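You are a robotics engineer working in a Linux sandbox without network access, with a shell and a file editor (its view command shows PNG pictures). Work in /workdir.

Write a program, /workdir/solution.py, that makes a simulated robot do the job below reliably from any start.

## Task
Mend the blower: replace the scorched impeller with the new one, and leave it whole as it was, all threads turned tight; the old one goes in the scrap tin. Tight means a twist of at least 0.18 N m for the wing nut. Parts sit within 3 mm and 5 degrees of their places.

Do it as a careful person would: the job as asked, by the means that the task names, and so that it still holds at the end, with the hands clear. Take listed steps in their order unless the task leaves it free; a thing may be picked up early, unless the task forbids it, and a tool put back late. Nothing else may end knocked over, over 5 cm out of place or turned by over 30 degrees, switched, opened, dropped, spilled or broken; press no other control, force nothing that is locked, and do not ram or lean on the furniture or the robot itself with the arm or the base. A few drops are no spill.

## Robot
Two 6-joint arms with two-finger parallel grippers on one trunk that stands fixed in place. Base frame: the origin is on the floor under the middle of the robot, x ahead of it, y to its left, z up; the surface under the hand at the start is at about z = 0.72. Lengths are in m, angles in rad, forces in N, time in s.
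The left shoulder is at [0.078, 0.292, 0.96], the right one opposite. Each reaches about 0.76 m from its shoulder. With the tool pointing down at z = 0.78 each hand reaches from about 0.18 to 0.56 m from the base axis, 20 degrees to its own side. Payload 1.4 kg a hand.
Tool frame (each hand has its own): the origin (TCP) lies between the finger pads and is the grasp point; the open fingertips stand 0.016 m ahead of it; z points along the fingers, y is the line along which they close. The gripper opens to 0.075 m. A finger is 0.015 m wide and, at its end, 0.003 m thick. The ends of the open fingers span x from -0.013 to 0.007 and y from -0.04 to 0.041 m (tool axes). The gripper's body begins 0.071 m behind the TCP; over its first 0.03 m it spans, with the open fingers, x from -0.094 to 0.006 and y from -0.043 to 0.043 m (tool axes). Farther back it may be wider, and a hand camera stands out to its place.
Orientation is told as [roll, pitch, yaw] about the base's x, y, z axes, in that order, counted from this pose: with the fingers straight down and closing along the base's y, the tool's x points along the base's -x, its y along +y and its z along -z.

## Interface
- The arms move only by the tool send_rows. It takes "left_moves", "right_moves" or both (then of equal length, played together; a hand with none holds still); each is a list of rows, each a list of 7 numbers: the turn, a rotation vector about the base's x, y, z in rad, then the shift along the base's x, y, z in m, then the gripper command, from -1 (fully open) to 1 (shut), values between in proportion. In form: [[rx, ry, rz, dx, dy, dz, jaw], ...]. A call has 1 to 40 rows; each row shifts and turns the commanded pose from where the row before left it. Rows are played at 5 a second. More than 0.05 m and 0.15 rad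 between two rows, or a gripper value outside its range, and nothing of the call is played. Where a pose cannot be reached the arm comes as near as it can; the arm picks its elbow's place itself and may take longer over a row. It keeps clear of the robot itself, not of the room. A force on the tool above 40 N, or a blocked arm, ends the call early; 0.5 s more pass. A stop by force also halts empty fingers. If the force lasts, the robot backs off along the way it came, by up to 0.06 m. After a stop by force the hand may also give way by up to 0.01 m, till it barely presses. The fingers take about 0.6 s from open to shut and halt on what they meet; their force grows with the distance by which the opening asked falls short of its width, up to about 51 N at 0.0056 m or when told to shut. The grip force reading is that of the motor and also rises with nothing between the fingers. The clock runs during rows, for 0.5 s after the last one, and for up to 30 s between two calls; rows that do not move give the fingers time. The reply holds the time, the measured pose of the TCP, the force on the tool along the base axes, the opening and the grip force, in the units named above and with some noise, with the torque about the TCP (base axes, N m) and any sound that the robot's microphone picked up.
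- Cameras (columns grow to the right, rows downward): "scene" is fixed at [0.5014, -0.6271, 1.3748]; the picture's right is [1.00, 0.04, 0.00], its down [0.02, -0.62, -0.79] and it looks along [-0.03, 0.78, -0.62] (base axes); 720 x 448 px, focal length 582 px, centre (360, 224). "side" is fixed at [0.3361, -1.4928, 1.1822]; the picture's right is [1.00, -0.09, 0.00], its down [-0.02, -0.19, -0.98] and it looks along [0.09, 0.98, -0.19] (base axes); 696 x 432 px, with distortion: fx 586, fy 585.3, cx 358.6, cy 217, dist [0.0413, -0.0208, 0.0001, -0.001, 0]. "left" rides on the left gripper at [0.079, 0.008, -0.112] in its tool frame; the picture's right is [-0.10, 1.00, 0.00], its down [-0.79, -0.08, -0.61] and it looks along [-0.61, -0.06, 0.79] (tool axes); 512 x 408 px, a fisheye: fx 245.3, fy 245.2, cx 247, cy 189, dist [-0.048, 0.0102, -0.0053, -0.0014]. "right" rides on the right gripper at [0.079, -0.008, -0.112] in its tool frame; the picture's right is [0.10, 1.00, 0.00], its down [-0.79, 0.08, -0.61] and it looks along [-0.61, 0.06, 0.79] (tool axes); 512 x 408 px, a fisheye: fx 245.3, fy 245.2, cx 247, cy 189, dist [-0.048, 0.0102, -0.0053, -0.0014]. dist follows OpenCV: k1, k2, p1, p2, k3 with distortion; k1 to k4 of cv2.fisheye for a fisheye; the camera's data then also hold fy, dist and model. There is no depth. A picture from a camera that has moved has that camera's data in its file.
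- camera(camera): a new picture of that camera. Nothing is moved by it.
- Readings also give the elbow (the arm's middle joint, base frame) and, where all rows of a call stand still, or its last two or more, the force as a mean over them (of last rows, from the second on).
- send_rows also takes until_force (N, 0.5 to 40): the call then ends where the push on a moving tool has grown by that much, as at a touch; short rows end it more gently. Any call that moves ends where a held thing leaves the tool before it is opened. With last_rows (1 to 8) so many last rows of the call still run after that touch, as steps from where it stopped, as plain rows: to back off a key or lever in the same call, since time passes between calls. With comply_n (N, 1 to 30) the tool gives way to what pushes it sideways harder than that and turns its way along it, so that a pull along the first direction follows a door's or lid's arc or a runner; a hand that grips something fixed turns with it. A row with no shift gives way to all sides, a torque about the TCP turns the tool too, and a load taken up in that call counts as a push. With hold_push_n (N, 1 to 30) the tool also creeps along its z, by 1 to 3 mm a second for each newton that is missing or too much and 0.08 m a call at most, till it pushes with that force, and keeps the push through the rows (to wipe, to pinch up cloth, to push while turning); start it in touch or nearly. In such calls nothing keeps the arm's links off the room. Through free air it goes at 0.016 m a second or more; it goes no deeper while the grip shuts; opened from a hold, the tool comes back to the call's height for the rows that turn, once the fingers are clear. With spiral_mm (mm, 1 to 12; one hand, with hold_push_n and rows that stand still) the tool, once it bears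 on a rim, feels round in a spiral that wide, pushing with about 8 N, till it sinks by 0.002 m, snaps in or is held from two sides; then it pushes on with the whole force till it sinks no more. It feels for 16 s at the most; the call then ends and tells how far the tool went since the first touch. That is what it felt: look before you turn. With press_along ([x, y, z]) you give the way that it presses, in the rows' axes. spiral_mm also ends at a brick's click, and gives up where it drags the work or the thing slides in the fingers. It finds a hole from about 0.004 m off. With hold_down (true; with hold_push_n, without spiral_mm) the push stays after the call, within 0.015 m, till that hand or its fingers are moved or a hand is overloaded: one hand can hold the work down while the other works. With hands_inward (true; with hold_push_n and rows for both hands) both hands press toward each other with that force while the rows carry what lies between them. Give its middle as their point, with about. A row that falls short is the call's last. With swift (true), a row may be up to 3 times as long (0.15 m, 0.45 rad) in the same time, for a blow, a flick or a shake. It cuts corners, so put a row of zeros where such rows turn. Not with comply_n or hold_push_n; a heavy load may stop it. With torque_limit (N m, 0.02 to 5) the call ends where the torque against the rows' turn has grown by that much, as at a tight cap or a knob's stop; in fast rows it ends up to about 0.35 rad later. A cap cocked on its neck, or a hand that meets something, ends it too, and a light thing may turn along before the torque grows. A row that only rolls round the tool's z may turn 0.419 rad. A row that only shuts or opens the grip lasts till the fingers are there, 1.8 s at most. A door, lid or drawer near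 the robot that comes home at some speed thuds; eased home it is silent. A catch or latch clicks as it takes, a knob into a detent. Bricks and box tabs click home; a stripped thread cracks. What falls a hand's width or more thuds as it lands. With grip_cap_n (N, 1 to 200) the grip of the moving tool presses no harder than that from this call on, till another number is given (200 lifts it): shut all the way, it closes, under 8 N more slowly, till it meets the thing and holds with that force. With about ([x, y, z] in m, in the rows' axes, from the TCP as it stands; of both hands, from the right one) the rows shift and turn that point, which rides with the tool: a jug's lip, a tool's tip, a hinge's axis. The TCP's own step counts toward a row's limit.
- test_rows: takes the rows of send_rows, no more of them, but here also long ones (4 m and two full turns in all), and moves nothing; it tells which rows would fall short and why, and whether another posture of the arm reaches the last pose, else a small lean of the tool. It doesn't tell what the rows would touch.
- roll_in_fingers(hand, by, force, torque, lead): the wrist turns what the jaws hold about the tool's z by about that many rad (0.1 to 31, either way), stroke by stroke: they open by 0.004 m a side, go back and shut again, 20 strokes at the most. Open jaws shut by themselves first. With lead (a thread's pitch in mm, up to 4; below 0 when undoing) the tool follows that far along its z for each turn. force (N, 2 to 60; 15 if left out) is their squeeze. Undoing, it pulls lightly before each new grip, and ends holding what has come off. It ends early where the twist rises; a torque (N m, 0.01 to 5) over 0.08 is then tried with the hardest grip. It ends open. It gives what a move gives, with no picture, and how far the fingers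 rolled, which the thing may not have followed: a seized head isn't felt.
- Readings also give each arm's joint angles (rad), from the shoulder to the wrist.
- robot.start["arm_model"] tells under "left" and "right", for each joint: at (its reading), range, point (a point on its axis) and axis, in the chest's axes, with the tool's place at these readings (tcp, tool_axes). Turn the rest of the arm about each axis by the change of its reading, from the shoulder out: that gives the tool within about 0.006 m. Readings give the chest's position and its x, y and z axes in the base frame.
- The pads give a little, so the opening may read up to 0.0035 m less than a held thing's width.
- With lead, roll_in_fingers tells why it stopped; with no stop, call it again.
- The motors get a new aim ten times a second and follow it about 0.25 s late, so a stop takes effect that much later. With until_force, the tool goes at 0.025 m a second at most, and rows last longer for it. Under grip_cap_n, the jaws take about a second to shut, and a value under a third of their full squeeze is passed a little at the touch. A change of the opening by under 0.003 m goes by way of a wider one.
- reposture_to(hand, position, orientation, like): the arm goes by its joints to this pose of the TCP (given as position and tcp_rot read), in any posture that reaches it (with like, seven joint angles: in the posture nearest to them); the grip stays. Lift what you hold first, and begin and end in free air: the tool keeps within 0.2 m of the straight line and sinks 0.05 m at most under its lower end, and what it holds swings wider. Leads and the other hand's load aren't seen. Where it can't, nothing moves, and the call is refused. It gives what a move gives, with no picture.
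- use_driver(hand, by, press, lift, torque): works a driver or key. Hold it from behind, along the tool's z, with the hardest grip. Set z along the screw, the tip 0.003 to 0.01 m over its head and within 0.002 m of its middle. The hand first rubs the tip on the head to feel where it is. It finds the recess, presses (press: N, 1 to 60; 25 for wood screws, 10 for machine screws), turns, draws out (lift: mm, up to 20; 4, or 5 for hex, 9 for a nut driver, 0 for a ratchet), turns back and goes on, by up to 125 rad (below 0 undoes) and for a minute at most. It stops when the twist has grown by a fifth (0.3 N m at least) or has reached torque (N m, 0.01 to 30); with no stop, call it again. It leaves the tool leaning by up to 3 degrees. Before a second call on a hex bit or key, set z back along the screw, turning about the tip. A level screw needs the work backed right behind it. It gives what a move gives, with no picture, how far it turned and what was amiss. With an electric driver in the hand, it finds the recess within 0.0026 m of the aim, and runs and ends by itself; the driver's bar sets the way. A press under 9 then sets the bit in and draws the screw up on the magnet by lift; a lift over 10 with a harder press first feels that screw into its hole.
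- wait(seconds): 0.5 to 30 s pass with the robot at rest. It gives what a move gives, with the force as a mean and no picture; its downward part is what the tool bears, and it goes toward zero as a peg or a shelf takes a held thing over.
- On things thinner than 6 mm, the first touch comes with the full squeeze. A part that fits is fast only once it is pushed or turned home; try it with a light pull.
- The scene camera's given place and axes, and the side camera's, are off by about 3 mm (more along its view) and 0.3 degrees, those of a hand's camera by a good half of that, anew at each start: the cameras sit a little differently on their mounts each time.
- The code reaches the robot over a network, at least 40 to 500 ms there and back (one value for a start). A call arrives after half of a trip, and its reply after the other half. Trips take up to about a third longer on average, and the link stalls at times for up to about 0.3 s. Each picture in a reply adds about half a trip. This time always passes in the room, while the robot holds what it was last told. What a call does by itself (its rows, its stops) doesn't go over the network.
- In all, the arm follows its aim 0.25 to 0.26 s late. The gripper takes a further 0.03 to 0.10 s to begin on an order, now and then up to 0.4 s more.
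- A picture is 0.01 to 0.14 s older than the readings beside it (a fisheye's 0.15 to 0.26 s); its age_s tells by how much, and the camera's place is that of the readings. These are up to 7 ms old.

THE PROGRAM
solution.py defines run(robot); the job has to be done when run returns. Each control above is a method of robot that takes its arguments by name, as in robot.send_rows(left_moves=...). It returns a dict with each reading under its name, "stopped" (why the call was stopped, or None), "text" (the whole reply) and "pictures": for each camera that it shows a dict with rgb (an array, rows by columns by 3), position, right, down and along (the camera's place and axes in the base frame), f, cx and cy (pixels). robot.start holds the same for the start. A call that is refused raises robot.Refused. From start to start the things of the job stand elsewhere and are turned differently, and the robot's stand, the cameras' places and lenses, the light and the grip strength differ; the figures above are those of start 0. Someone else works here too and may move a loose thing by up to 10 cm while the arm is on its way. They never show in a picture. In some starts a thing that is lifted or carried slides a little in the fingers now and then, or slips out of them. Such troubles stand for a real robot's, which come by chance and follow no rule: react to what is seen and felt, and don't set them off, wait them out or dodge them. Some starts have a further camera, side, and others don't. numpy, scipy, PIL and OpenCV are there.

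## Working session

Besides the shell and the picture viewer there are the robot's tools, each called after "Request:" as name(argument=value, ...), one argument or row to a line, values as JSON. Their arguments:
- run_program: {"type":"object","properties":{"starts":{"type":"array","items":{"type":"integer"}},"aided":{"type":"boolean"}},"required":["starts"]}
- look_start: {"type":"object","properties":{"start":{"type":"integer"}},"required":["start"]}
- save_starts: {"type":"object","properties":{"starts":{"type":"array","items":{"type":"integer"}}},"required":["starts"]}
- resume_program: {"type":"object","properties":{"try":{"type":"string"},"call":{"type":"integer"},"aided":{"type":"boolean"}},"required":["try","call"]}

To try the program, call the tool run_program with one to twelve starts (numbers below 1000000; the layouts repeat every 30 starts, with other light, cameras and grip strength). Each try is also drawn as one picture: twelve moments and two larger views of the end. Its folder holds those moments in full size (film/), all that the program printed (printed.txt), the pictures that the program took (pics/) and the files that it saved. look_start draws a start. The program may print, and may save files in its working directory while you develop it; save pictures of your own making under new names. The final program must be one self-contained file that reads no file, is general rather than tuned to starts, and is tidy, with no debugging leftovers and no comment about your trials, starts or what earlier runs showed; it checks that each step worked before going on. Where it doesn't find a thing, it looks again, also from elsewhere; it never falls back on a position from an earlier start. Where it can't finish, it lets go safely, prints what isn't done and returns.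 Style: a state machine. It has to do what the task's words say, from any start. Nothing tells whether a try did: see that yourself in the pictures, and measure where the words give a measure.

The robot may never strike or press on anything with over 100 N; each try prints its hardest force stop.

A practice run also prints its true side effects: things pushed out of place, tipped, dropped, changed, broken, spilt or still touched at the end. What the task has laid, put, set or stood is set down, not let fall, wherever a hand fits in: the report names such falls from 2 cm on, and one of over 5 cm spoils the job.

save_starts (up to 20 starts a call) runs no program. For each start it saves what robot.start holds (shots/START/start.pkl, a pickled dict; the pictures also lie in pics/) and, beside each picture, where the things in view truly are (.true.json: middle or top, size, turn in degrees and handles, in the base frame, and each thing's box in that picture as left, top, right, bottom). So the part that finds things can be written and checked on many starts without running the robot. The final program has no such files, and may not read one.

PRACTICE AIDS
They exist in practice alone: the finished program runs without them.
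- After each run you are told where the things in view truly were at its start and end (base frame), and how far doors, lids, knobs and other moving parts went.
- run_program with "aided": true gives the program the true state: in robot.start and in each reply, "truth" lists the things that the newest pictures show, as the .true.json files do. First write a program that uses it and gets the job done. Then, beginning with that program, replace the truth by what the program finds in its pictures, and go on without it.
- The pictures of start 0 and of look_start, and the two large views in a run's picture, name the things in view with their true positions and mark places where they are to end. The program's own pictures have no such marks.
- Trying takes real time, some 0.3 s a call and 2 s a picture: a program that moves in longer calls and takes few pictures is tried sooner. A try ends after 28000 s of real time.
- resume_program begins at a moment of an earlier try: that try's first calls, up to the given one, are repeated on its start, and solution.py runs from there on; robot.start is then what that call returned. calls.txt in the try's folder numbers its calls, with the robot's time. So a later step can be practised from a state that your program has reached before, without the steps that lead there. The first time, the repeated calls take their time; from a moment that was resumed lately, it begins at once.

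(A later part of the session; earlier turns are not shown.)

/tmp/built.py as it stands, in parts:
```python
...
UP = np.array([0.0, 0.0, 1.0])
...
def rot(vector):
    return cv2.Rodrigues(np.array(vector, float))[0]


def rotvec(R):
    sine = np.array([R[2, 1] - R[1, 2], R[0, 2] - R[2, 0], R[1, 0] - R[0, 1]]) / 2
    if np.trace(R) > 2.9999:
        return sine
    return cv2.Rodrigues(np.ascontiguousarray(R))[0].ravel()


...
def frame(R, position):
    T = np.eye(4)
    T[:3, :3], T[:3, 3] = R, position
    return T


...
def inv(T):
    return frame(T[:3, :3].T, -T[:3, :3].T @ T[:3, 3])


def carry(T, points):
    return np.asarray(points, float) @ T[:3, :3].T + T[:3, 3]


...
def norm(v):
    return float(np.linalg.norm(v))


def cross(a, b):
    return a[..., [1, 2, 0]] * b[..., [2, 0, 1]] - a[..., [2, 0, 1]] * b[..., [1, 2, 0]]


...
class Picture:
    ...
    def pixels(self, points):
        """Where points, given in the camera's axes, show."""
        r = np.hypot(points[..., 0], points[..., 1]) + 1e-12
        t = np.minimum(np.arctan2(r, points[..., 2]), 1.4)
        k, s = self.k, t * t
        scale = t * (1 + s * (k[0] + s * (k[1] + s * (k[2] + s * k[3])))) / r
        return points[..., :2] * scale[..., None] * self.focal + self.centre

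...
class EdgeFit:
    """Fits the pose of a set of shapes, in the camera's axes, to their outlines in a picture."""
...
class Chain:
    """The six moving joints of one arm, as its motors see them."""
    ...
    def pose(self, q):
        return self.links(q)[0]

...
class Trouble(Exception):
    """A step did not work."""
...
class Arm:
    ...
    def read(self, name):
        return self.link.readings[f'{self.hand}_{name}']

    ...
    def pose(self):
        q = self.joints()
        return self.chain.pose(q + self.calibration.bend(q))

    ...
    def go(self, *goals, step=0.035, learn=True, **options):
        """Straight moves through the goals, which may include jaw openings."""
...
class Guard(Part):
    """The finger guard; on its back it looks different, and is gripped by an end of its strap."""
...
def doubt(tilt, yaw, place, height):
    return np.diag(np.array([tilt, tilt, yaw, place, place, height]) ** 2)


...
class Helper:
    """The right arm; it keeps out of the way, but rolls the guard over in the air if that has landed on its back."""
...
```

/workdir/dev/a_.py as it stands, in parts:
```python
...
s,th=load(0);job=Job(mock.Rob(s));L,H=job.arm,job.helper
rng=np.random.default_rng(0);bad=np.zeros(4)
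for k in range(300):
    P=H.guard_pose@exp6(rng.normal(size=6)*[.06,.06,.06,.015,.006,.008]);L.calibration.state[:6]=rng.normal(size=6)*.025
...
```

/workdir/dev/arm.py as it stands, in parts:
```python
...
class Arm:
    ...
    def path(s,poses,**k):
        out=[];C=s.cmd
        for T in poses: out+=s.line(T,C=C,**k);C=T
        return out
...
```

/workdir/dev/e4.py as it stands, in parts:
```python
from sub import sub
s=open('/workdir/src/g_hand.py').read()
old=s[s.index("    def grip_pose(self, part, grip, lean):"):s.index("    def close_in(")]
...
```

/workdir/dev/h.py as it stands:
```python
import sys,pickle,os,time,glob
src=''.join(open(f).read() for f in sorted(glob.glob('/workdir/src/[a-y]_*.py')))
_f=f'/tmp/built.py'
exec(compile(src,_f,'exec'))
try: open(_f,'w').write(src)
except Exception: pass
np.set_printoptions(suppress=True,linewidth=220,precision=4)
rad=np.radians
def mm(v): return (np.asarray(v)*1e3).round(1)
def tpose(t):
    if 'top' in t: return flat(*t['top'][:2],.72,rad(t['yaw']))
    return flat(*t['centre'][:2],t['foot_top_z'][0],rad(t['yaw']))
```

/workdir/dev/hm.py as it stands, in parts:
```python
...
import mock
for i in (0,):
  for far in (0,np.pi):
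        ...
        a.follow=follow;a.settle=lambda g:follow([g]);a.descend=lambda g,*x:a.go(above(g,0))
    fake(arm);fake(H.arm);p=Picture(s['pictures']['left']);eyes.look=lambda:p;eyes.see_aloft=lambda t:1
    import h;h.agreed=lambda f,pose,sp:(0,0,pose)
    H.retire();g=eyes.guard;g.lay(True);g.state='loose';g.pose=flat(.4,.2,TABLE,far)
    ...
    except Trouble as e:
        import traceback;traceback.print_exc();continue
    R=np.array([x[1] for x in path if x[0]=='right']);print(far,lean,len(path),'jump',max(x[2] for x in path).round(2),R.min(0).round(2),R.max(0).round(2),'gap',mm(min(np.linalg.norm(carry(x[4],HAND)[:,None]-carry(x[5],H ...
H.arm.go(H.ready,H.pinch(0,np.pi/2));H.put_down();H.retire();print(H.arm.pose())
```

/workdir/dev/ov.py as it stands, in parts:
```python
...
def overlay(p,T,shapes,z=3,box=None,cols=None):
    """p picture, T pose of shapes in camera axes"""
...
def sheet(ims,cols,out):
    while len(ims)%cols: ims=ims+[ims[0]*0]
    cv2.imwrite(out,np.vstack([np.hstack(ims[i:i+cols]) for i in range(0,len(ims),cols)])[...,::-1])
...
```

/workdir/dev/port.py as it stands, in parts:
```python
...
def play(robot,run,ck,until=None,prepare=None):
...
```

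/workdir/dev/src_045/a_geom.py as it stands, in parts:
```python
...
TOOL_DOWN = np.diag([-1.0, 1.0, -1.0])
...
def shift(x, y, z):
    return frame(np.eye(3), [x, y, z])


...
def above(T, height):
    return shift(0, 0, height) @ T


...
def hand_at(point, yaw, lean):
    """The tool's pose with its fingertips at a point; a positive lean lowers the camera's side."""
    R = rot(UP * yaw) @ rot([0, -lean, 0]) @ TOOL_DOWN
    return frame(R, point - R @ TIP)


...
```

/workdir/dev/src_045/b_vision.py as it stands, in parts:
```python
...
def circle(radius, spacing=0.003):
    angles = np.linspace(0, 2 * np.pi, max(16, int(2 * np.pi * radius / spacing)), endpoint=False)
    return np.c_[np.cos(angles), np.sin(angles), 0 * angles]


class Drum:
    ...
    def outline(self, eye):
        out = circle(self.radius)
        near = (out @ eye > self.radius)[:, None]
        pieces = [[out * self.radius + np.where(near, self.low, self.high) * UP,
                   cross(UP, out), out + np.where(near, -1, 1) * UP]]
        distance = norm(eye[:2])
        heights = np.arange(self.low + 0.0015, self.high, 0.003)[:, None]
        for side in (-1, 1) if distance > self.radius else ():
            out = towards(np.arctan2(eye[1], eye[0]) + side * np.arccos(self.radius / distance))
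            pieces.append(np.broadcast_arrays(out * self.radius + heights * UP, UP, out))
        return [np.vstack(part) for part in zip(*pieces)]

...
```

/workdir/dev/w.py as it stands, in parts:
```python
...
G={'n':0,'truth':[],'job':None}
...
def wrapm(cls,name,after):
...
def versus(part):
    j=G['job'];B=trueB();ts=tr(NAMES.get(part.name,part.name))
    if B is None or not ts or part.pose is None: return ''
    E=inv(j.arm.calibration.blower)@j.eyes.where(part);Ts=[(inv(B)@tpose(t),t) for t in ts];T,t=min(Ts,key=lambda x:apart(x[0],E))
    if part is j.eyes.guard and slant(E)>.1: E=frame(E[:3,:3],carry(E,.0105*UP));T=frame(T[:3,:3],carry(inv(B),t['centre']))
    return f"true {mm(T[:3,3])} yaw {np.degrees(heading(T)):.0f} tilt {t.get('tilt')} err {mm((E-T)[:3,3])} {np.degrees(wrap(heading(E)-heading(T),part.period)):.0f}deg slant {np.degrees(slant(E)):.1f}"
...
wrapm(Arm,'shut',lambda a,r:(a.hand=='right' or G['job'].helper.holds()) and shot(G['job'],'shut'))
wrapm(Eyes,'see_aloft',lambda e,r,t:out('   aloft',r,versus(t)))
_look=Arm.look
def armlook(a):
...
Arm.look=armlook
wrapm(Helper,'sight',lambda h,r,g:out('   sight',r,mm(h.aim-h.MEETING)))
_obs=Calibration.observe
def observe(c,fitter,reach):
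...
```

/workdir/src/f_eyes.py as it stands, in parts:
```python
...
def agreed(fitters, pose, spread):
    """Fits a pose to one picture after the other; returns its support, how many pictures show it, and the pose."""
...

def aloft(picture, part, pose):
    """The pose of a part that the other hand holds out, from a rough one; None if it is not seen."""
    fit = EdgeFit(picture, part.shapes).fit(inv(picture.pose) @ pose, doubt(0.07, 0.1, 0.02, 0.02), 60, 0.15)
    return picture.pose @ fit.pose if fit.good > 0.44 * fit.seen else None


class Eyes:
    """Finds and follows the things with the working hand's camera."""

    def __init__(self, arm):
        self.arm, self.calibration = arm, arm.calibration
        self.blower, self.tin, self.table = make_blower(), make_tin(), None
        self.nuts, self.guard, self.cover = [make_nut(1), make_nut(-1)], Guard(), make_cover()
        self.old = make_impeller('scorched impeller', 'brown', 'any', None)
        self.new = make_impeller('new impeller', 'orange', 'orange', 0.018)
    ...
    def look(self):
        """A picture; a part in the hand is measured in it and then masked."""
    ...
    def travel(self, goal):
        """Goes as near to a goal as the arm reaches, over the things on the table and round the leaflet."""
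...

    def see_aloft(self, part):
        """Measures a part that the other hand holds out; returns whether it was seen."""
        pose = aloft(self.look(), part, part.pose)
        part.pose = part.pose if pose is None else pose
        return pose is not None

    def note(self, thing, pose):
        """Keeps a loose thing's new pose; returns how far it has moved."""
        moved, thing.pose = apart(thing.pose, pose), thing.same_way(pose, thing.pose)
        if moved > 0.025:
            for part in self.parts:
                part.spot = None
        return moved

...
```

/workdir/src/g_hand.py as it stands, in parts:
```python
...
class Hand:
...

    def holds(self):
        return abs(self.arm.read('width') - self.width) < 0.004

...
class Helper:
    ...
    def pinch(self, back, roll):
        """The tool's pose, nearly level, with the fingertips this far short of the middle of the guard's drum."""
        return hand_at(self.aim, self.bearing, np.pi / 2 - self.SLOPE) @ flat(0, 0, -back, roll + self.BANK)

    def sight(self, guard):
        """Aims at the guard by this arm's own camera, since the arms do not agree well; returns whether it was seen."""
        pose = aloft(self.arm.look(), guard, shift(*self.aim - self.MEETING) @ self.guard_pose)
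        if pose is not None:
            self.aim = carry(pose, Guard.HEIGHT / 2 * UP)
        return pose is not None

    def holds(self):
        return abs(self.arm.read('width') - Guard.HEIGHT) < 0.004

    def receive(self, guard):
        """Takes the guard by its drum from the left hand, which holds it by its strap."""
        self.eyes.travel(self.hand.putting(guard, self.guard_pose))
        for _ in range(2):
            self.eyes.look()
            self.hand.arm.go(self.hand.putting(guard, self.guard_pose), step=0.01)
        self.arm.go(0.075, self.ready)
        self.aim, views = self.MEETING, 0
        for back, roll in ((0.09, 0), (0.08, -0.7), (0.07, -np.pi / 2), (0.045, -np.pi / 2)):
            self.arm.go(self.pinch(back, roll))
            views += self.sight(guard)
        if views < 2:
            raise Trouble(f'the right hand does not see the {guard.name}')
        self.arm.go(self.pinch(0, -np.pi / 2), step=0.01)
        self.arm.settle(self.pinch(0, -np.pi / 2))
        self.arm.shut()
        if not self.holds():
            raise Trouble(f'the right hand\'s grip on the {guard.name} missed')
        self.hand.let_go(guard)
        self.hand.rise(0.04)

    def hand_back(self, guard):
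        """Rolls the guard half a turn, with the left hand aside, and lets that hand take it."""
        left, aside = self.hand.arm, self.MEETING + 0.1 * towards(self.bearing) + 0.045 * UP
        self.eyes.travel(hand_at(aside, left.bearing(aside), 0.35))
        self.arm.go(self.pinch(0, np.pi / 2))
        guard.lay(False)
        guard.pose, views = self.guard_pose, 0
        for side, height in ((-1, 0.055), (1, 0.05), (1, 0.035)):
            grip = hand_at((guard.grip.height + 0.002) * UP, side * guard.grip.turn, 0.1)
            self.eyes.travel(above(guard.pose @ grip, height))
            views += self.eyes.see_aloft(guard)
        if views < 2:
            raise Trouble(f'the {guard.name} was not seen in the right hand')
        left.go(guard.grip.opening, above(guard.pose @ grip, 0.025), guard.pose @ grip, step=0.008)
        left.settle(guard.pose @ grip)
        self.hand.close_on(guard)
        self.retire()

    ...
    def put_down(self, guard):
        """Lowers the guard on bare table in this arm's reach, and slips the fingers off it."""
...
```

```bash
cd /workdir/dev; cat > al.py <<'E'
from ov import *
import h,types
sys.modules.setdefault('w',types.ModuleType('w'))
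def load(f): return pickle.load(open(f,'rb'))
if __name__=='__main__':
    ims=[]
    for f in sorted(glob.glob(f'/workdir/runs/{sys.argv[1]}/aloft/*.pkl'))[int(sys.argv[2]):int(sys.argv[3])]:
        L=load(f);p=L['picture'];g=Guard(L['upturned']);T=inv(p.pose)@L['pose']
        fit=EdgeFit(p,g.shapes).fit(T,doubt(0.07,0.1,0.02,0.02),60,.15)
        print(f[-7:],L['hand'],round(fit.good),fit.seen,mm((p.pose@fit.pose-L['pose'])[:3,3]))
        c=p.pixels(carry(T,[0,0,.01]));box=(c[0]-150,c[1]-130,300)
        ims+=[overlay(p,T,g.shapes,400,box),overlay(p,fit.pose,g.shapes,400,box)]
    sheet(ims,4,'/tmp/o.png')
E
python al.py 046_start41 0 6
```

```text
542.pkl right 43 100 [ 33.4 -16.8  59.3]
544.pkl right 48 124 [ 25.2   6.3 -43.7]
546.pkl right 52 113 [ -1.8 -22.4 -25.5]
548.pkl right 36 124 [23.6  9.4 -9. ]
595.pkl right 41 108 [46.4 -3.7 53.2]
597.pkl right 41 112 [26.5 -9.7 41.2]
```

View /tmp/o.png

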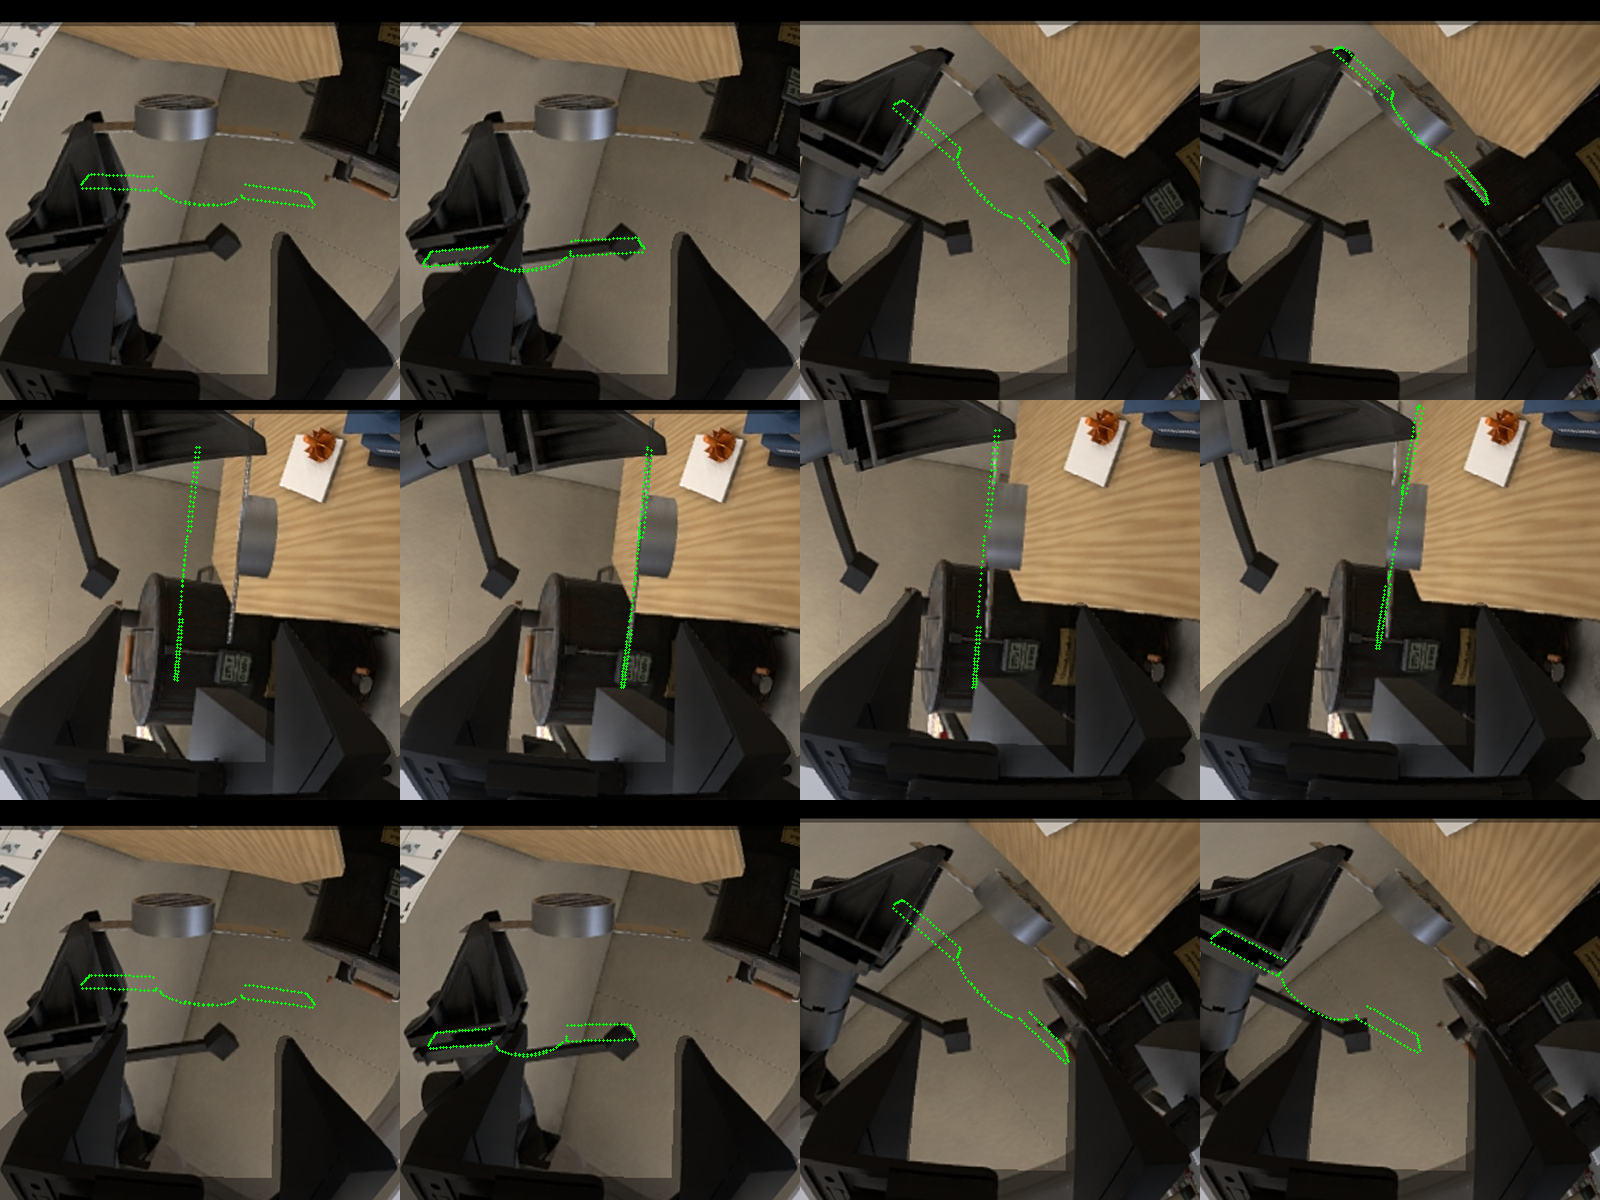

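```bash
cd /workdir; python - <<'E'
p='src/b_vision.py';s=open(p).read()
old=s[s.index("        out = circle(self.radius)\n        near = "):s.index("        distance = norm(eye[:2])")]
new='''        ways, pieces = circle(self.radius), []
        for z, side in ((self.low, -1), (self.high, 1)):
            out = ways[(ways @ eye > self.radius) != (side * (eye[2] - z) > 0)]
            pieces.append([out * self.radius + z * UP, cross(UP, out), out + side * UP])
'''
s=s.replace(old,new);open(p,'w').write(s)
E
cd dev; cat > al.py <<'E'
from ov import *
import h,types
sys.modules.setdefault('w',types.ModuleType('w'))
def load(f): return pickle.load(open(f,'rb'))
FLIP=frame(rot([np.pi,0,0]),Guard.HEIGHT*UP)
if __name__=='__main__':
    ims=[]
    for f in sorted(glob.glob(f'/workdir/runs/{sys.argv[1]}/aloft/*.pkl'))[int(sys.argv[2]):int(sys.argv[3])]:
        L=load(f);p=L['picture'];g=Guard();P=L['pose']@FLIP if L['upturned'] else L['pose'];T=inv(p.pose)@P
        t=time.time();fit=EdgeFit(p,g.shapes).fit(T,doubt(0.07,0.1,0.025,0.025),75,.15)
        print(f[-7:],L['hand'],round(fit.good),fit.seen,mm(carry(p.pose@fit.pose,.0105*UP)-Helper.MEETING),np.degrees(rotvec((inv(T)@fit.pose)[:3,:3])).round(),round(time.time()-t,1))
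        c=p.pixels(carry(fit.pose,[0,0,.01]));box=(c[0]-130,c[1]-130,260)
        ims+=[overlay(p,fit.pose,g.shapes,390,box)]
    sheet(ims,4,'/tmp/o.png')
E
python al.py 046_start41 0 12
```

```text
542.pkl right 77 168 [ 31.6  -5.5 -37.7] [ 6. -2.  2.] 0.7
544.pkl right 62 153 [ 19.9 -51.9 -26.9] [7. 1. 9.] 0.6
546.pkl right 116 149 [ 33.9  -5.4 -35.5] [ 5. -3. -1.] 0.6
548.pkl right 94 144 [ 32.8  -2.3 -34.9] [ 2. -2.  3.] 0.6
595.pkl right 95 168 [ 32.2  -8.6 -38.4] [ 4. -2.  2.] 0.4
597.pkl right 72 144 [ 17.8 -66.9 -22.9] [ 2.  1. 13.] 0.7
599.pkl right 121 147 [ 35.   -6.4 -36.3] [ 4. -3.  0.] 0.6
601.pkl right 80 134 [ 34.6  -3.4 -33.9] [ 1. -1.  1.] 0.6
619.pkl right 86 167 [ 33.8  -7.1 -36. ] [ 4. -3.  3.] 0.7
621.pkl right 77 170 [ 35.1   1.4 -36.2] [ 5. -4. -3.] 0.7
623.pkl right 110 146 [ 35.5  -6.1 -33.2] [ 5. -3. -1.] 0.6
625.pkl right 108 139 [ 35.5  -5.8 -30.6] [ 4. -3. -0.] 0.6
```

View /tmp/o.png

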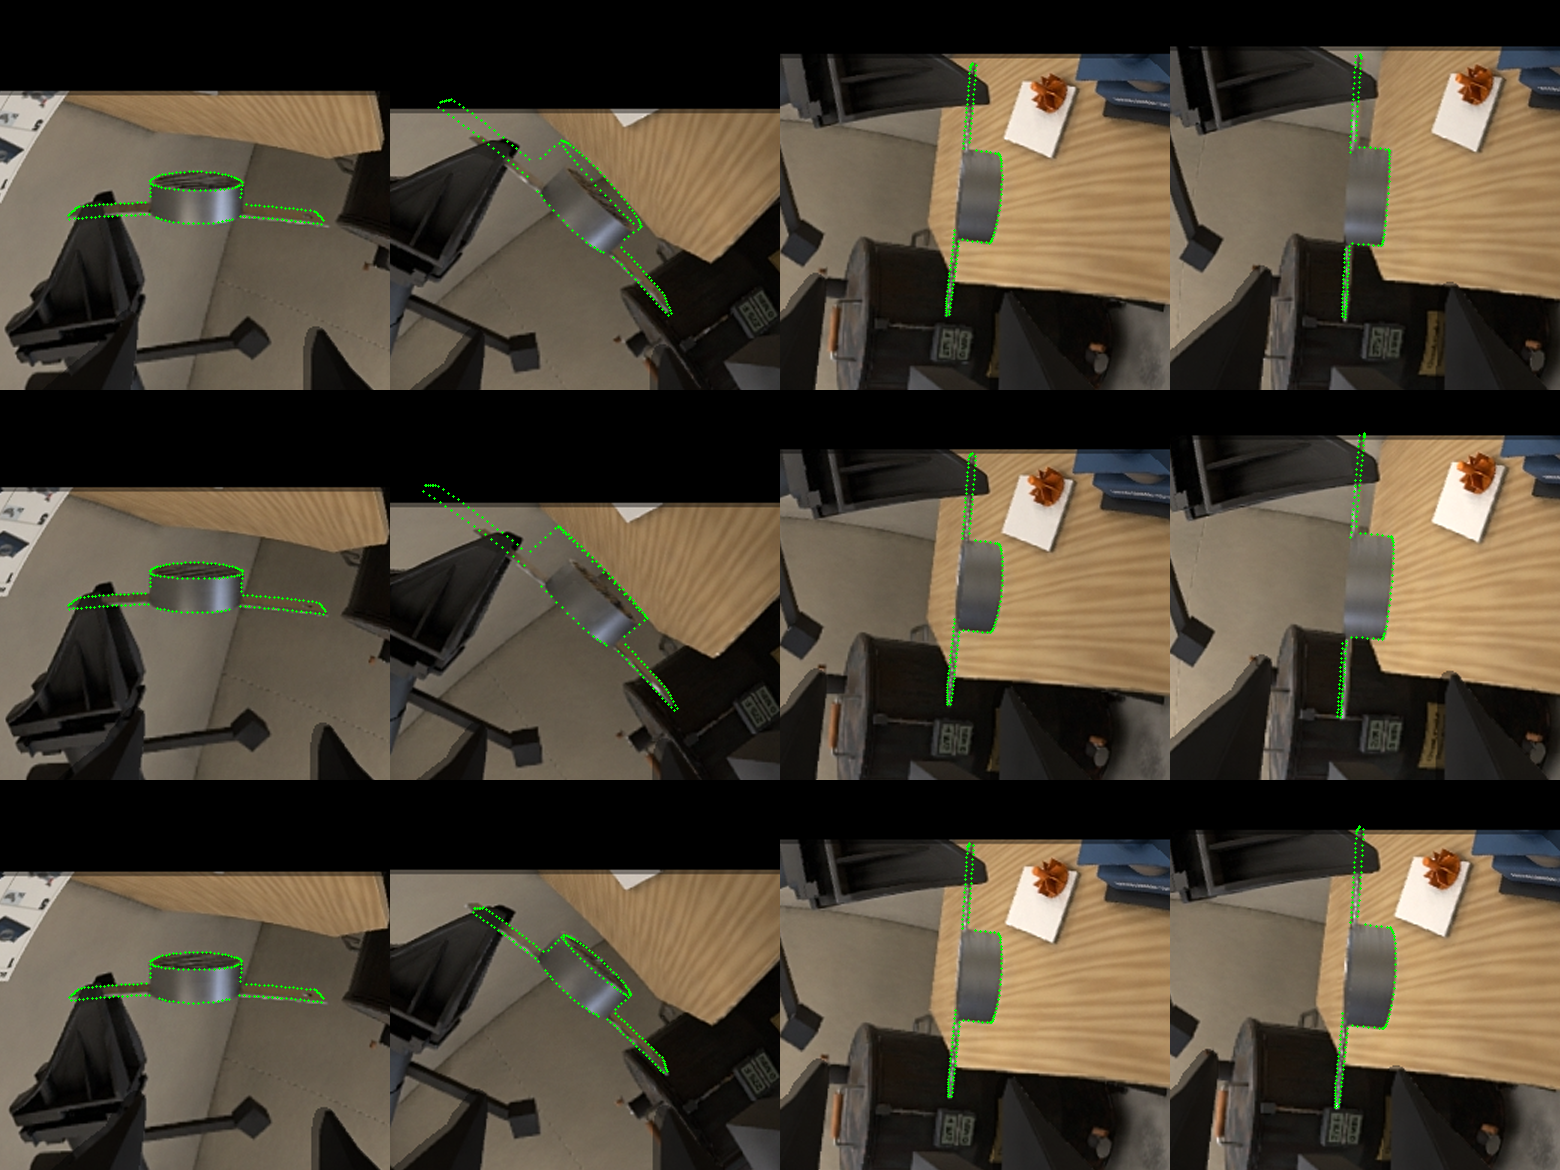

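```bash
cd /workdir; python - <<'E'
p='src/f_eyes.py';s=open(p).read()
old=s[s.index("def aloft(picture, part, pose):"):s.index("class Eyes:")]
new='''def aloft(pictures, pose):
    """The pose of the guard in the other hand, from a rough one; several views must agree."""
    fitters, found = [EdgeFit(picture, Guard().shapes) for picture in pictures], []
    for picture, fitter in zip(pictures, fitters):
        fit = fitter.fit(inv(picture.pose) @ pose, doubt(0.07, 0.1, 0.025, 0.025), 75, 0.15)
        found.append(agreed(fitters, picture.pose @ fit.pose, doubt(0.04, 0.04, 0.006, 0.006)))
    _, views, pose = max(found, key=first)
    if views < 2:
        raise Trouble('the finger guard was not seen in the other hand')
    return pose


'''
s=s.replace(old,new)
old=s[s.index("    def see_aloft(self, part):"):s.index("    def note(self, thing, pose):")]
s=s.replace(old,'');open(p,'w').write(s)
p='src/g_hand.py';s=open(p).read()
old=s[s.index("    def sight(self, guard):"):s.index("    def holds(self):\n        return abs(self.arm.read('width') - Guard")]
new='''    def take_aim(self):
        """Closes in on the upturned guard by this arm's own camera, since the two arms do not agree well."""
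        self.aim, pictures = self.MEETING, []
        for back, roll in ((0.1, 0), (0.1, -np.pi / 4), (0.1, -np.pi / 2), (0.055, -np.pi / 2)):
            self.arm.go(self.pinch(back, roll))
            pictures.append(self.arm.look())
            if len(pictures) > 2:
                upturned = shift(*self.aim - self.MEETING) @ self.guard_pose @ frame(TOOL_DOWN, Guard.HEIGHT * UP)
                self.aim = carry(aloft(pictures, upturned), Guard.HEIGHT / 2 * UP)

'''
s=s.replace(old,new)
old=s[s.index("        self.aim, views = self.MEETING, 0"):s.index("        self.arm.go(self.pinch(0, -np.pi / 2), step=0.01)")]
s=s.replace(old,"        self.take_aim()\n")
old=s[s.index("        guard.pose, views = self.guard_pose, 0"):s.index("        left.go(guard.grip.opening, above(guard.pose @ grip, 0.025)")]
new='''        guard.pose, pictures = self.guard_pose, []
        for side, height in ((-1, 0.08), (-1, 0.06), (1, 0.06), (1, 0.035)):
            grip = hand_at((guard.grip.height + 0.002) * UP, side * guard.grip.turn, 0.1)
            self.eyes.travel(above(guard.pose @ grip, height))
            pictures.append(self.eyes.look())
            if len(pictures) > 2:
                guard.pose = aloft(pictures, guard.pose)
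'''
s=s.replace(old,new);open(p,'w').write(s)
p='dev/w.py';s=open(p).read()
s=s.replace("wrapm(Eyes,'see_aloft',lambda e,r,t:out('   aloft',r,versus(t)))\n","""_aloft=h.aloft
def aloft2(ps,pose):
    r=_aloft(ps,pose);j=G['job'];out('   aloft',len(ps),mm(carry(r,.0105*UP)-Helper.MEETING),np.degrees(rotvec((inv(pose)@r)[:3,:3])).round(),'' if j.eyes.guard.upturned else versus(j.eyes.guard));return r
h.aloft=aloft2
""").replace("wrapm(Helper,'sight',lambda h,r,g:out('   sight',r,mm(h.aim-h.MEETING)))\n","");open(p,'w').write(s)
p='dev/hm.py';s=open(p).read()
s=s.replace("eyes.see_aloft=lambda t:1","H.arm.look=lambda:p").replace("import h;h.agreed=lambda f,pose,sp:(0,0,pose)","""import h;off=rng.uniform(-1,1,3)*.045;tl=rng.uniform(-1,1,3)*.15
    h.aloft=lambda ps,pose:shift(*off)@H.guard_pose if eyes.guard.upturned else shift(*off/2)@H.guard_pose@frame(rot(tl),0)""").replace("for i in (0,):","rng=np.random.default_rng(0)\nfor i in (0,1,2,3):").replace("H.put_down();","")
s=s.replace("import traceback;traceback.print_exc();continue","import traceback;print('FAIL',mm(off),tl,e,[(x.name,x.lineno) for x in traceback.extract_tb(e.__traceback__)][1:3]);continue")
open(p,'w').write(s)
E
grep -n "TOOL_DOWN" src/a_geom.py; cd dev; cat > al2.py <<'E'
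from al import *
import glob
fs=sorted(glob.glob('/workdir/runs/046_start41/aloft/*.pkl'));Ls=[load(f) for f in fs];P0=Ls[0]['pose']@frame(TOOL_DOWN,.021*UP)
for k in (0,4,8):
    for n in (2,3,4):
        t=time.time()
        try: r=aloft([L['picture'] for L in Ls[k:k+n]],P0);print(k,n,mm(carry(r,.0105*UP)-Helper.MEETING),round(time.time()-t,1))
        except Trouble as e: print(k,n,e)
E
python al2.py; python hm.py; python -c "
from h import *
from common import load
s,_=load(0);print(Chain(s,'right').limits)"
```

```text
10:TOOL_DOWN = np.diag([-1.0, 1.0, -1.0])
109:    R = rot(UP * yaw) @ rot([0, -lean, 0]) @ TOOL_DOWN
0 2 [ 31.1  -6.7 -35.8] 1.7
0 3 [ 33.8  -5.6 -35.4] 2.8
0 4 [ 32.5  -3.4 -35. ] 4.0
4 2 the finger guard was not seen in the other hand
4 3 [ 35.   -6.6 -36.2] 2.4
4 4 [ 34.6  -3.8 -35. ] 3.7
8 2 [ 33.6  -2.9 -35.2] 1.7
8 3 [ 35.5  -6.1 -33.2] 2.6
8 4 [ 35.5  -5.7 -30.6] 3.5
0 0.2 216 jump 0.18 [ 0.   -0.33  2.02 -1.1   1.34 -1.77] [1.2  0.52 2.7  1.35 1.74 1.29] gap 24.7 low 0.831 roll -1.36
0 0.5 215 jump 0.17 [ 0.   -0.33  2.02 -0.82  1.44 -1.75] [1.2  0.44 2.7  1.35 1.74 1.32] gap 14.3 low 0.876 roll -1.69
0 -0.1 214 jump 0.18 [ 0.   -0.33  2.02 -0.8   1.23 -1.8 ] [1.2  0.25 2.7  1.35 1.74 1.27] gap 6.8 low 0.893 roll -1.45
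3.141592653589793 0.2 216 jump 0.19 [ 0.   -0.33  2.02 -1.1   1.45 -1.74] [1.22 0.52 2.71 1.35 1.76 1.32] gap 17.9 low 0.83 roll -1.44
3.141592653589793 0.5 214 jump 0.16 [ 0.   -0.33  2.02 -0.8   1.37 -1.77] [1.2  0.23 2.7  1.35 1.74 1.3 ] gap 21.4 low 0.902 roll -1.47
3.141592653589793 -0.1 216 jump 0.17 [ 0.   -0.33  2.02 -1.04  1.35 -1.77] [1.2  0.51 2.7  1.35 1.74 1.3 ] gap 28.8 low 0.84 roll -1.59
0 0.2 213 jump 0.16 [ 0.   -0.33  2.02 -0.8   1.49 -1.74] [1.22 0.36 2.7  1.35 1.76 1.33] gap 10.0 low 0.902 roll -1.62
0 0.5 214 jump 0.17 [ 0.   -0.33  2.02 -0.93  1.36 -1.77] [1.2  0.4  2.7  1.35 1.74 1.3 ] gap 30.6 low 0.863 roll -1.52
0 -0.1 214 jump 0.18 [ 0.   -0.33  2.02 -0.8   1.56 -1.74] [1.32 0.35 2.7  1.35 1.86 1.36] gap 11.4 low 0.898 roll -1.64
3.141592653589793 0.2 213 jump 0.18 [ 0.   -0.33  2.02 -0.94  1.38 -1.75] [1.2  0.31 2.72 1.35 1.74 1.31] gap 25.2 low 0.868 roll -1.64
3.141592653589793 0.5 217 jump 0.19 [ 0.   -0.33  2.02 -1.1   1.38 -1.76] [1.2  0.47 2.74 1.35 1.74 1.3 ] gap 25.2 low 0.836 roll -1.46
3.141592653589793 -0.1 215 jump 0.17 [ 0.   -0.33  2.02 -0.87  1.55 -1.74] [1.3  0.5  2.7  1.35 1.83 1.35] gap 7.9 low 0.86 roll -1.42
0 0.2 213 jump 0.17 [-0.   -0.33  2.02 -0.82  1.51 -1.74] [1.23 0.48 2.7  1.35 1.77 1.34] gap 7.1 low 0.872 roll -1.43
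0 0.5 214 jump 0.16 [-0.   -0.33  2.02 -0.79  1.31 -1.79] [1.2  0.35 2.7  1.35 1.74 1.29] gap 11.3 low 0.896 roll -1.47
0 -0.1 214 jump 0.18 [-0.   -0.33  2.02 -0.79  1.48 -1.74] [1.22 0.37 2.7  1.35 1.76 1.33] gap 6.4 low 0.891 roll -1.54
3.141592653589793 0.2 217 jump 0.17 [-0.   -0.33  2.02 -0.97  1.41 -1.77] [1.2  0.67 2.7  1.35 1.74 1.31] gap 20.8 low 0.829 roll -1.44
3.141592653589793 0.5 216 jump 0.16 [-0.   -0.33  2.02 -0.79  1.57 -1.74] [1.31 0.36 2.7  1.35 1.85 1.36] gap 10.8 low 0.902 roll -1.66
3.141592653589793 -0.1 216 jump 0.16 [-0.   -0.33  2.02 -0.89  1.43 -1.76] [1.2  0.57 2.7  1.35 1.74 1.32] gap 15.4 low 0.851 roll -1.49
0 0.2 214 jump 0.18 [ 0.   -0.33  2.02 -0.8   1.56 -1.74] [1.33 0.37 2.7  1.35 1.86 1.35] gap 13.0 low 0.883 roll -1.65
0 0.5 215 jump 0.16 [ 0.   -0.33  2.02 -0.8   1.36 -1.77] [1.2  0.3  2.7  1.35 1.74 1.3 ] gap 15.2 low 0.902 roll -1.65
0 -0.1 213 jump 0.18 [ 0.   -0.33  2.02 -0.8   1.44 -1.74] [1.21 0.22 2.7  1.35 1.75 1.32] gap 13.5 low 0.902 roll -1.61
3.141592653589793 0.2 216 jump 0.16 [ 0.   -0.33  2.02 -1.05  1.27 -1.79] [1.2  0.5  2.7  1.35 1.74 1.28] gap 17.2 low 0.839 roll -1.5
3.141592653589793 0.5 217 jump 0.16 [ 0.   -0.33  2.02 -0.93  1.36 -1.77] [1.2  0.5  2.7  1.35 1.74 1.3 ] gap 24.1 low 0.853 roll -1.49
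3.141592653589793 -0.1 214 jump 0.17 [ 0.   -0.33  2.02 -0.84  1.29 -1.79] [1.2  0.4  2.7  1.35 1.74 1.28] gap 22.4 low 0.877 roll -1.62
[[-1.      0.      0.      0.2214]
 [ 0.      1.     -0.     -0.3001]
 [-0.     -0.     -1.      0.981 ]
 [ 0.      0.      0.      1.    ]]
[[-2.5831 -1.5359  0.0349 -1.5359  0.0349 -2.0595]
 [ 3.0194  2.0595  3.0543  1.5359  3.1067  2.0595]]
```

Request:
resume_program(
  try="028_start41",
  call=505,
  aided=true,
)

```text
start 41: the program ran to its end; ended at 976 s after 79 calls; force stops 0; side effects: none; picture: runs/047_start41/film.png
truly, at the start (base frame, m): blower body middle [0.558, 0.094, 0.762], turned -113.0 degrees; blue fan cover middle [0.54, 0.101, 0.799], turned -113.0 degrees; finger guard middle [0.54, 0.101, 0.804], turned -113.0 degrees; impeller middle [0.596, 0.321, 0.747], turned -126.0 degrees; wing nut middle [0.568, 0.167, 0.805], turned -113.0 degrees; wing nut middle [0.512, 0.035, 0.805], turned -113.0 degrees; scorched impeller middle [0.54, 0.101, 0.787], turned -113.0 degrees; scrap tin top [0.607, -0.147, 0.724], turned -84.0 degrees
truly, at the end (base frame, m): blower body middle [0.558, 0.094, 0.762], turned -112.0 degrees; blue fan cover middle [0.54, 0.102, 0.799], turned -112.0 degrees; finger guard middle [0.398, 0.215, 0.73], turned 78.0 degrees; impeller middle [0.596, 0.321, 0.747], turned -126.0 degrees; wing nut middle [0.419, -0.02, 0.729], turned 157.0 degrees; wing nut middle [0.344, 0.09, 0.729], turned -91.0 degrees; scorched impeller middle [0.54, 0.102, 0.787], turned -112.0 degrees; scrap tin top [0.607, -0.147, 0.724], turned -84.0 degrees; spares board middle [0.578, 0.369, 0.724], turned -120.0 degrees; leaflet middle [0.812, 0.09, 0.853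], turned -95.0 degrees; scrap tin middle [0.607, -0.147, 0.737], turned -84.0 degrees
```

```bash
cd /workdir/runs/047_start41; cat out.txt | cut -c1-200 | grep -v "landing"; ls aloft *.png
```

```text
[505 813] RECOVER finger guard on the table 8
[507 816] LOOK_AGAIN finger guard on the table 8
[519 837]    seek finger guard True true [ 30.7 155.4   0. ] yaw -174 tilt 180 err [1.5 2.2 1.4] 0deg slant 0.0
[519 837] TAKE finger guard on the table 8
[522 853]    find finger guard loose 0.6 true [ 30.7 155.4   0. ] yaw -174 tilt 180 err [1.2 1.7 0.9] 0deg slant 0.0
[524 856]    find finger guard loose 2.2 true [ 30.7 155.4   0. ] yaw -174 tilt 180 err [-1.1  1.5  0.9] -1deg slant 0.1
[532 866]    find finger guard loose 0.9 true [ 30.7 155.4   0. ] yaw -174 tilt 180 err [-0.2  1.4  1.5] -0deg slant 0.1
[533 868]    grip 0.0216 43.6 miss [2.3 0.7 1.3] tipB [ 96.9 161.3  13.2]
[535 870]    held finger guard grip pt [66.8  1.3  4.5] ytilt -0.3 true [ 30.2 154.   42. ] yaw -174 tilt 180 err [-0.3  2.5  1. ] -1deg slant 0.4
[535 870] DELIVER finger guard on the table 8
[537 876]    held finger guard grip pt [66.8  1.   3.3] ytilt -0.3 true [-45.  198.2 212. ] yaw 86 tilt 159 err [0.  1.9 3.2] -1deg slant 21.1
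[539 878]    held finger guard grip pt [66.8  0.9  3.4] ytilt -0.2 true [-45.  198.2 212. ] yaw 86 tilt 159 err [-0.7  2.5  2.7] -1deg slant 21.1
[547 893]    aloft 3 [ 33.   -3.7 -41.4] [-7.  2. -2.] 
[549 898]    aloft 4 [ 31.9   0.2 -36.5] [-6.  2. -2.] 
[552 908]    right grip 0.0197 42.8 [-0.6  1.7  2.3] [-1.0, -0.2, 1.3] [0.8, -1.1, -2.0]
[557 913] TURN_OVER finger guard on the table 8
[565 934]    aloft 3 [ -0.6  -3.8 -17.3] [-1. -2. -3.] true [-47.9 202.4 197. ] yaw -97 tilt 19 err [ 2.1 -0.8 17.6] 2deg slant 21.2
[567 938]    aloft 4 [ -1.7  -5.2 -16.9] [-1.  0. -1.] true [-48.8 202.  197. ] yaw -97 tilt 19 err [-0.7 -1.3  0.3] -2deg slant 19.2
[569 946]    grip 0.0578 42.7 miss [ 1.5  0.8 -1.3] tipB [-50.9 199.5 192.6]
[576 963]    held finger guard grip pt [ 0.3  1.2 17.1] ytilt -0.1 true [ 50.1 178.8  36. ] yaw 10 tilt 1 err [2.  0.8 2.8] -2deg slant 0.2
[580 971]    met 1.3 miss [1.1 0.1 4.3] F [-0.2, 1.3, 4.3]
[583 976] CHECK finger guard on the table 8
[584 976]    find finger guard loose 1.4 true [ 49.5 175.3   0. ] yaw 11 tilt 0 err [1.  1.9 2.7] -1deg slant 0.3
[584 976] STEP_DONE finger guard on the table 8
Done: the finger guard is on the table.
[584 976] TAKE fan cover on the table 7
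[584 976] END cpu 25
film.png
shut_552_scene.png
shut_553_right.png
shut_569_scene.png
shut_570_right.png

aloft:
543.pkl
545.pkl
547.pkl
549.pkl
561.pkl
563.pkl
565.pkl
567.pkl
```

Request:
resume_program(
  try="028_start36",
  call=309,
  aided=true,
)

```text
start 36: the program ran to its end; ended at 632 s after 78 calls; force stops 0; side effects: none; picture: runs/048_start36/film.png
truly, at the start (base frame, m): blower body middle [0.541, 0.115, 0.762], turned -110.0 degrees; blue fan cover middle [0.523, 0.122, 0.799], turned -110.0 degrees; finger guard middle [0.523, 0.122, 0.804], turned -110.0 degrees; impeller middle [0.621, 0.383, 0.747], turned 91.0 degrees; wing nut middle [0.547, 0.189, 0.805], turned -110.0 degrees; wing nut middle [0.499, 0.054, 0.805], turned -110.0 degrees; scorched impeller middle [0.523, 0.122, 0.787], turned -110.0 degrees; scrap tin top [0.612, -0.165, 0.724], turned -106.0 degrees; spares board middle [0.58, 0.341, 0.724], turned -87.0 degrees; scrap tin middle [0.612, -0.165, 0.737], turned -106.0 degrees; sauce board middle [0.505, -0.24, 0.614], turned -90.0 degrees; rub tin middle [0.59, -0.24, 0.629], turned -90.0 degrees
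truly, at the end (base frame, m): blower body middle [0.541, 0.115, 0.762], turned -110.0 degrees; blue fan cover middle [0.523, 0.122, 0.799], turned -109.0 degrees; finger guard middle [0.376, 0.257, 0.73], turned -98.0 degrees; impeller middle [0.621, 0.383, 0.747], turned 91.0 degrees; wing nut middle [0.468, 0.317, 0.729], turned 177.0 degrees; wing nut middle [0.348, 0.13, 0.729], turned -30.0 degrees; scorched impeller middle [0.523, 0.122, 0.787], turned -110.0 degrees; scrap tin top [0.612, -0.165, 0.724], turned -106.0 degrees; spares board middle [0.58, 0.341, 0.724], turned -87.0 degrees
```

Request:
resume_program(
  try="028_start35",
  call=434,
  aided=true,
)

```text
start 35: the program ran to its end; ended at 772 s after 76 calls; force stops 0; side effects: none; picture: runs/049_start35/film.png
truly, at the start (base frame, m): blower body middle [0.502, 0.207, 0.762], turned -19.0 degrees; blue fan cover middle [0.496, 0.189, 0.799], turned -19.0 degrees; finger guard middle [0.496, 0.189, 0.804], turned -19.0 degrees; impeller middle [0.323, 0.476, 0.747], turned -164.0 degrees; wing nut middle [0.427, 0.212, 0.805], turned -19.0 degrees; wing nut middle [0.564, 0.166, 0.805], turned -19.0 degrees; scorched impeller middle [0.496, 0.189, 0.787], turned -19.0 degrees; scrap tin top [0.728, 0.041, 0.724], turned -46.0 degrees; spares board middle [0.311, 0.43, 0.724], turned -45.0 degrees; leaflet middle [0.641, 0.445, 0.853], turned -35.0 degrees
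truly, at the end (base frame, m): blower body middle [0.502, 0.207, 0.762], turned -19.0 degrees; blue fan cover middle [0.496, 0.189, 0.799], turned -19.0 degrees; finger guard middle [0.275, 0.598, 0.73], turned -11.0 degrees; impeller middle [0.323, 0.476, 0.747], turned -164.0 degrees; wing nut middle [0.425, 0.039, 0.729], turned -39.0 degrees; wing nut middle [0.355, 0.071, 0.729], turned -47.0 degrees; scorched impeller middle [0.496, 0.189, 0.787], turned -19.0 degrees; scrap tin top [0.728, 0.041, 0.724], turned -46.0 degrees; spares board middle [0.311, 0.43, 0.724], turned -45.0 degrees; leaflet middle [0.641, 0.445, 0.853], turned -35.0 degrees; take-away box right front ear middle [0.23, 0.254, 0.611], turned to -0.0 degrees (shut 90.0, open 0.0)
truly, parts that move: take-away box right side turns from 90 (shut) to 0 (open) degrees: 0 at the start, 0 to 0 on the way, 0 at the end; take-away box right back ear turns from 90 (shut) to 0 (open) degrees: 0 at the start, 0 to 0 on the way, 0 at the end; take-away box right front ear turns from 90 (shut) to 0 (open) degrees: -0 at the start, -0 to -0 on the way, -0 at the end
```

```bash
cd /workdir/runs/; for d in 048_start36 049_start35; do echo $d; cat $d/out.txt | cut -c1-180 | grep -v "landing\| find "; done
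```

```text
048_start36
[309 489] RECOVER finger guard on the table 8
[311 491] LOOK_AGAIN finger guard on the table 8
[323 510]    seek finger guard True true [-155.2   98.9    0. ] yaw -115 tilt 180 err [-0.   1.4  1.6] -0deg slant 0.0
[323 510] TAKE finger guard on the table 8
[336 539]    grip 0.0215 45.4 miss [-0.7  0.4 -0.9] tipB [-185.5  129.1   12.8]
[338 541]    held finger guard grip pt [-64.5  -0.2  27.8] ytilt -0.0 true [-210.3   66.1   40. ] yaw -113 tilt 179 err [-0.2  2.7  5.2] 0deg slant 0.5
[338 541] DELIVER finger guard on the table 8
[340 545]    held finger guard grip pt [-64.3   0.   29.1] ytilt -0.0 true [-52.3 190.6 209. ] yaw -99 tilt 159 err [2.3 1.5 2.2] -0deg slant 20.7
[342 546]    held finger guard grip pt [-64.5  -0.   29.4] ytilt -0.0 true [-50.5 191.3 211. ] yaw -98 tilt 159 err [1.8 0.5 1.7] -1deg slant 20.8
[350 559]    aloft 3 [ 4.7 -5.8 -5.6] [-1. -7.  2.] 
[352 563]    aloft 4 [ 4.1 -7.6 -3.1] [-1. -8.  2.] 
[354 571]    right grip 0.0198 44.1 [1.8 2.9 6.3] [-1.0, -1.4, -0.3] [1.1, -0.5, -1.5]
[359 575] TURN_OVER finger guard on the table 8
[367 594]    aloft 3 [  3.9  -9.1 -16. ] [5. 7. 2.] true [-59.4 183.8 196. ] yaw 87 tilt 28 err [10.2  6.4 18.7] -6deg slant 21.2
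[369 598]    aloft 4 [  3.7  -8.9 -16.3] [-1.  0.  0.] true [-59.4 183.8 196. ] yaw 87 tilt 28 err [ 3.  -0.3  2.6] -1deg slant 29.5
[371 606]    grip 0.0574 41.6 miss [-0.1 -0.  -0.7] tipB [-58.1 182.9 194.2]
[378 621]    held finger guard grip pt [ 0.5  0.7 18.6] ytilt -0.2 true [ 78.2 182.8  35. ] yaw -168 tilt 1 err [ 2.9 -0.8  2.2] -0deg slant 0.3
[383 628]    met 1.7 miss [-1.2 -0.1  7.7] F [-3.7, -1.2, 8.0]
[386 632] CHECK finger guard on the table 8
[387 632] STEP_DONE finger guard on the table 8
Done: the finger guard is on the table.
[387 632] TAKE fan cover on the table 7
[387 632] END cpu 29
049_start35
[434 623] RECOVER finger guard on the table 8
[436 626] LOOK_AGAIN finger guard on the table 8
[448 644]    seek finger guard True true [175.3  49.8   0. ] yaw 98 tilt 180 err [ 0.1 -0.5  0.5] -0deg slant 0.0
[448 644] TAKE finger guard on the table 8
[458 671]    grip 0.0217 41.4 miss [-0.1  0.7 -0.1] tipB [167.5 116.8  12.6]
[460 673]    held finger guard grip pt [66.4 -0.1  3. ] ytilt -0.0 true [175.   50.7  44. ] yaw 97 tilt 180 err [-0.4  1.5  1.7] -0deg slant 0.1
[460 673] DELIVER finger guard on the table 8
[462 677]    held finger guard grip pt [66.5 -0.5  3.7] ytilt 0.0 true [131.5 100.3 209. ] yaw 171 tilt 160 err [ 1.6 -1.6  1.3] -0deg slant 20.6
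[464 679]    held finger guard grip pt [66.4 -0.6  3.8] ytilt 0.1 true [130.9  99.  210. ] yaw 170 tilt 160 err [ 1.8 -1.2  1.9] 0deg slant 21.0
[472 692]    aloft 3 [13.6 -5.1 -1. ] [ 2. -6.  2.] 
[474 696]    aloft 4 [13.  -4.5  1.1] [ 1. -6.  2.] 
[476 705]    right grip 0.0197 41.4 [ 0.4 -1.5 -7.3] [-0.2, -2.5, 0.1] [1.0, -0.9, -0.5]
[481 708] TURN_OVER finger guard on the table 8
[489 727]    aloft 3 [  5.  -12.1 -14.5] [6. 5. 4.] true [127.3 109.4 198. ] yaw -2 tilt 29 err [  7.2 -10.2  14.9] -8deg slant 21.2
[491 731]    aloft 4 [  3.8 -10.6 -13.6] [0. 2. 0.] true [127.3 109.4 197. ] yaw -2 tilt 29 err [-1.3 -0.2  1.4] -2deg slant 29.4
[493 739]    grip 0.0574 41.1 miss [-0.2 -0.5 -0.4] tipB [126.7 110.4 195.5]
[501 760]    held finger guard grip pt [ 3.   0.1 19.9] ytilt -0.4 true [ 342.1 -314.8   34. ] yaw -178 tilt 1 err [3.4 0.2 0.8] 0deg slant 0.2
[506 768]    met 1.5 miss [-1.1 -0.9  7.6] F [0.2, -0.3, 6.0]
[509 772] CHECK finger guard on the table 8
[510 772] STEP_DONE finger guard on the table 8
Done: the finger guard is on the table.
[510 772] TAKE fan cover on the table 7
[510 772] END cpu 28
```

```bash
cd /workdir; cat > solution.py <<'E'
import sys,os
sys.path.insert(0,'/workdir/dev')
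import port,h
CK={35:('028_start35',434),36:('028_start36',309),41:('028_start41',505)}
def prep(job):
    f=h.aloft
    def bad(ps,pose):
        if not job.eyes.guard.upturned: raise h.Trouble('forced')
        return f(ps,pose)
    h.aloft=bad;job.TRIES=job.failures+2
def run(robot):
    run,ck=CK[int(os.getcwd().split('start')[-1].split('/')[0])]
    port.play(robot,run,ck,None,prep)
E
```

```text
(no output)
```

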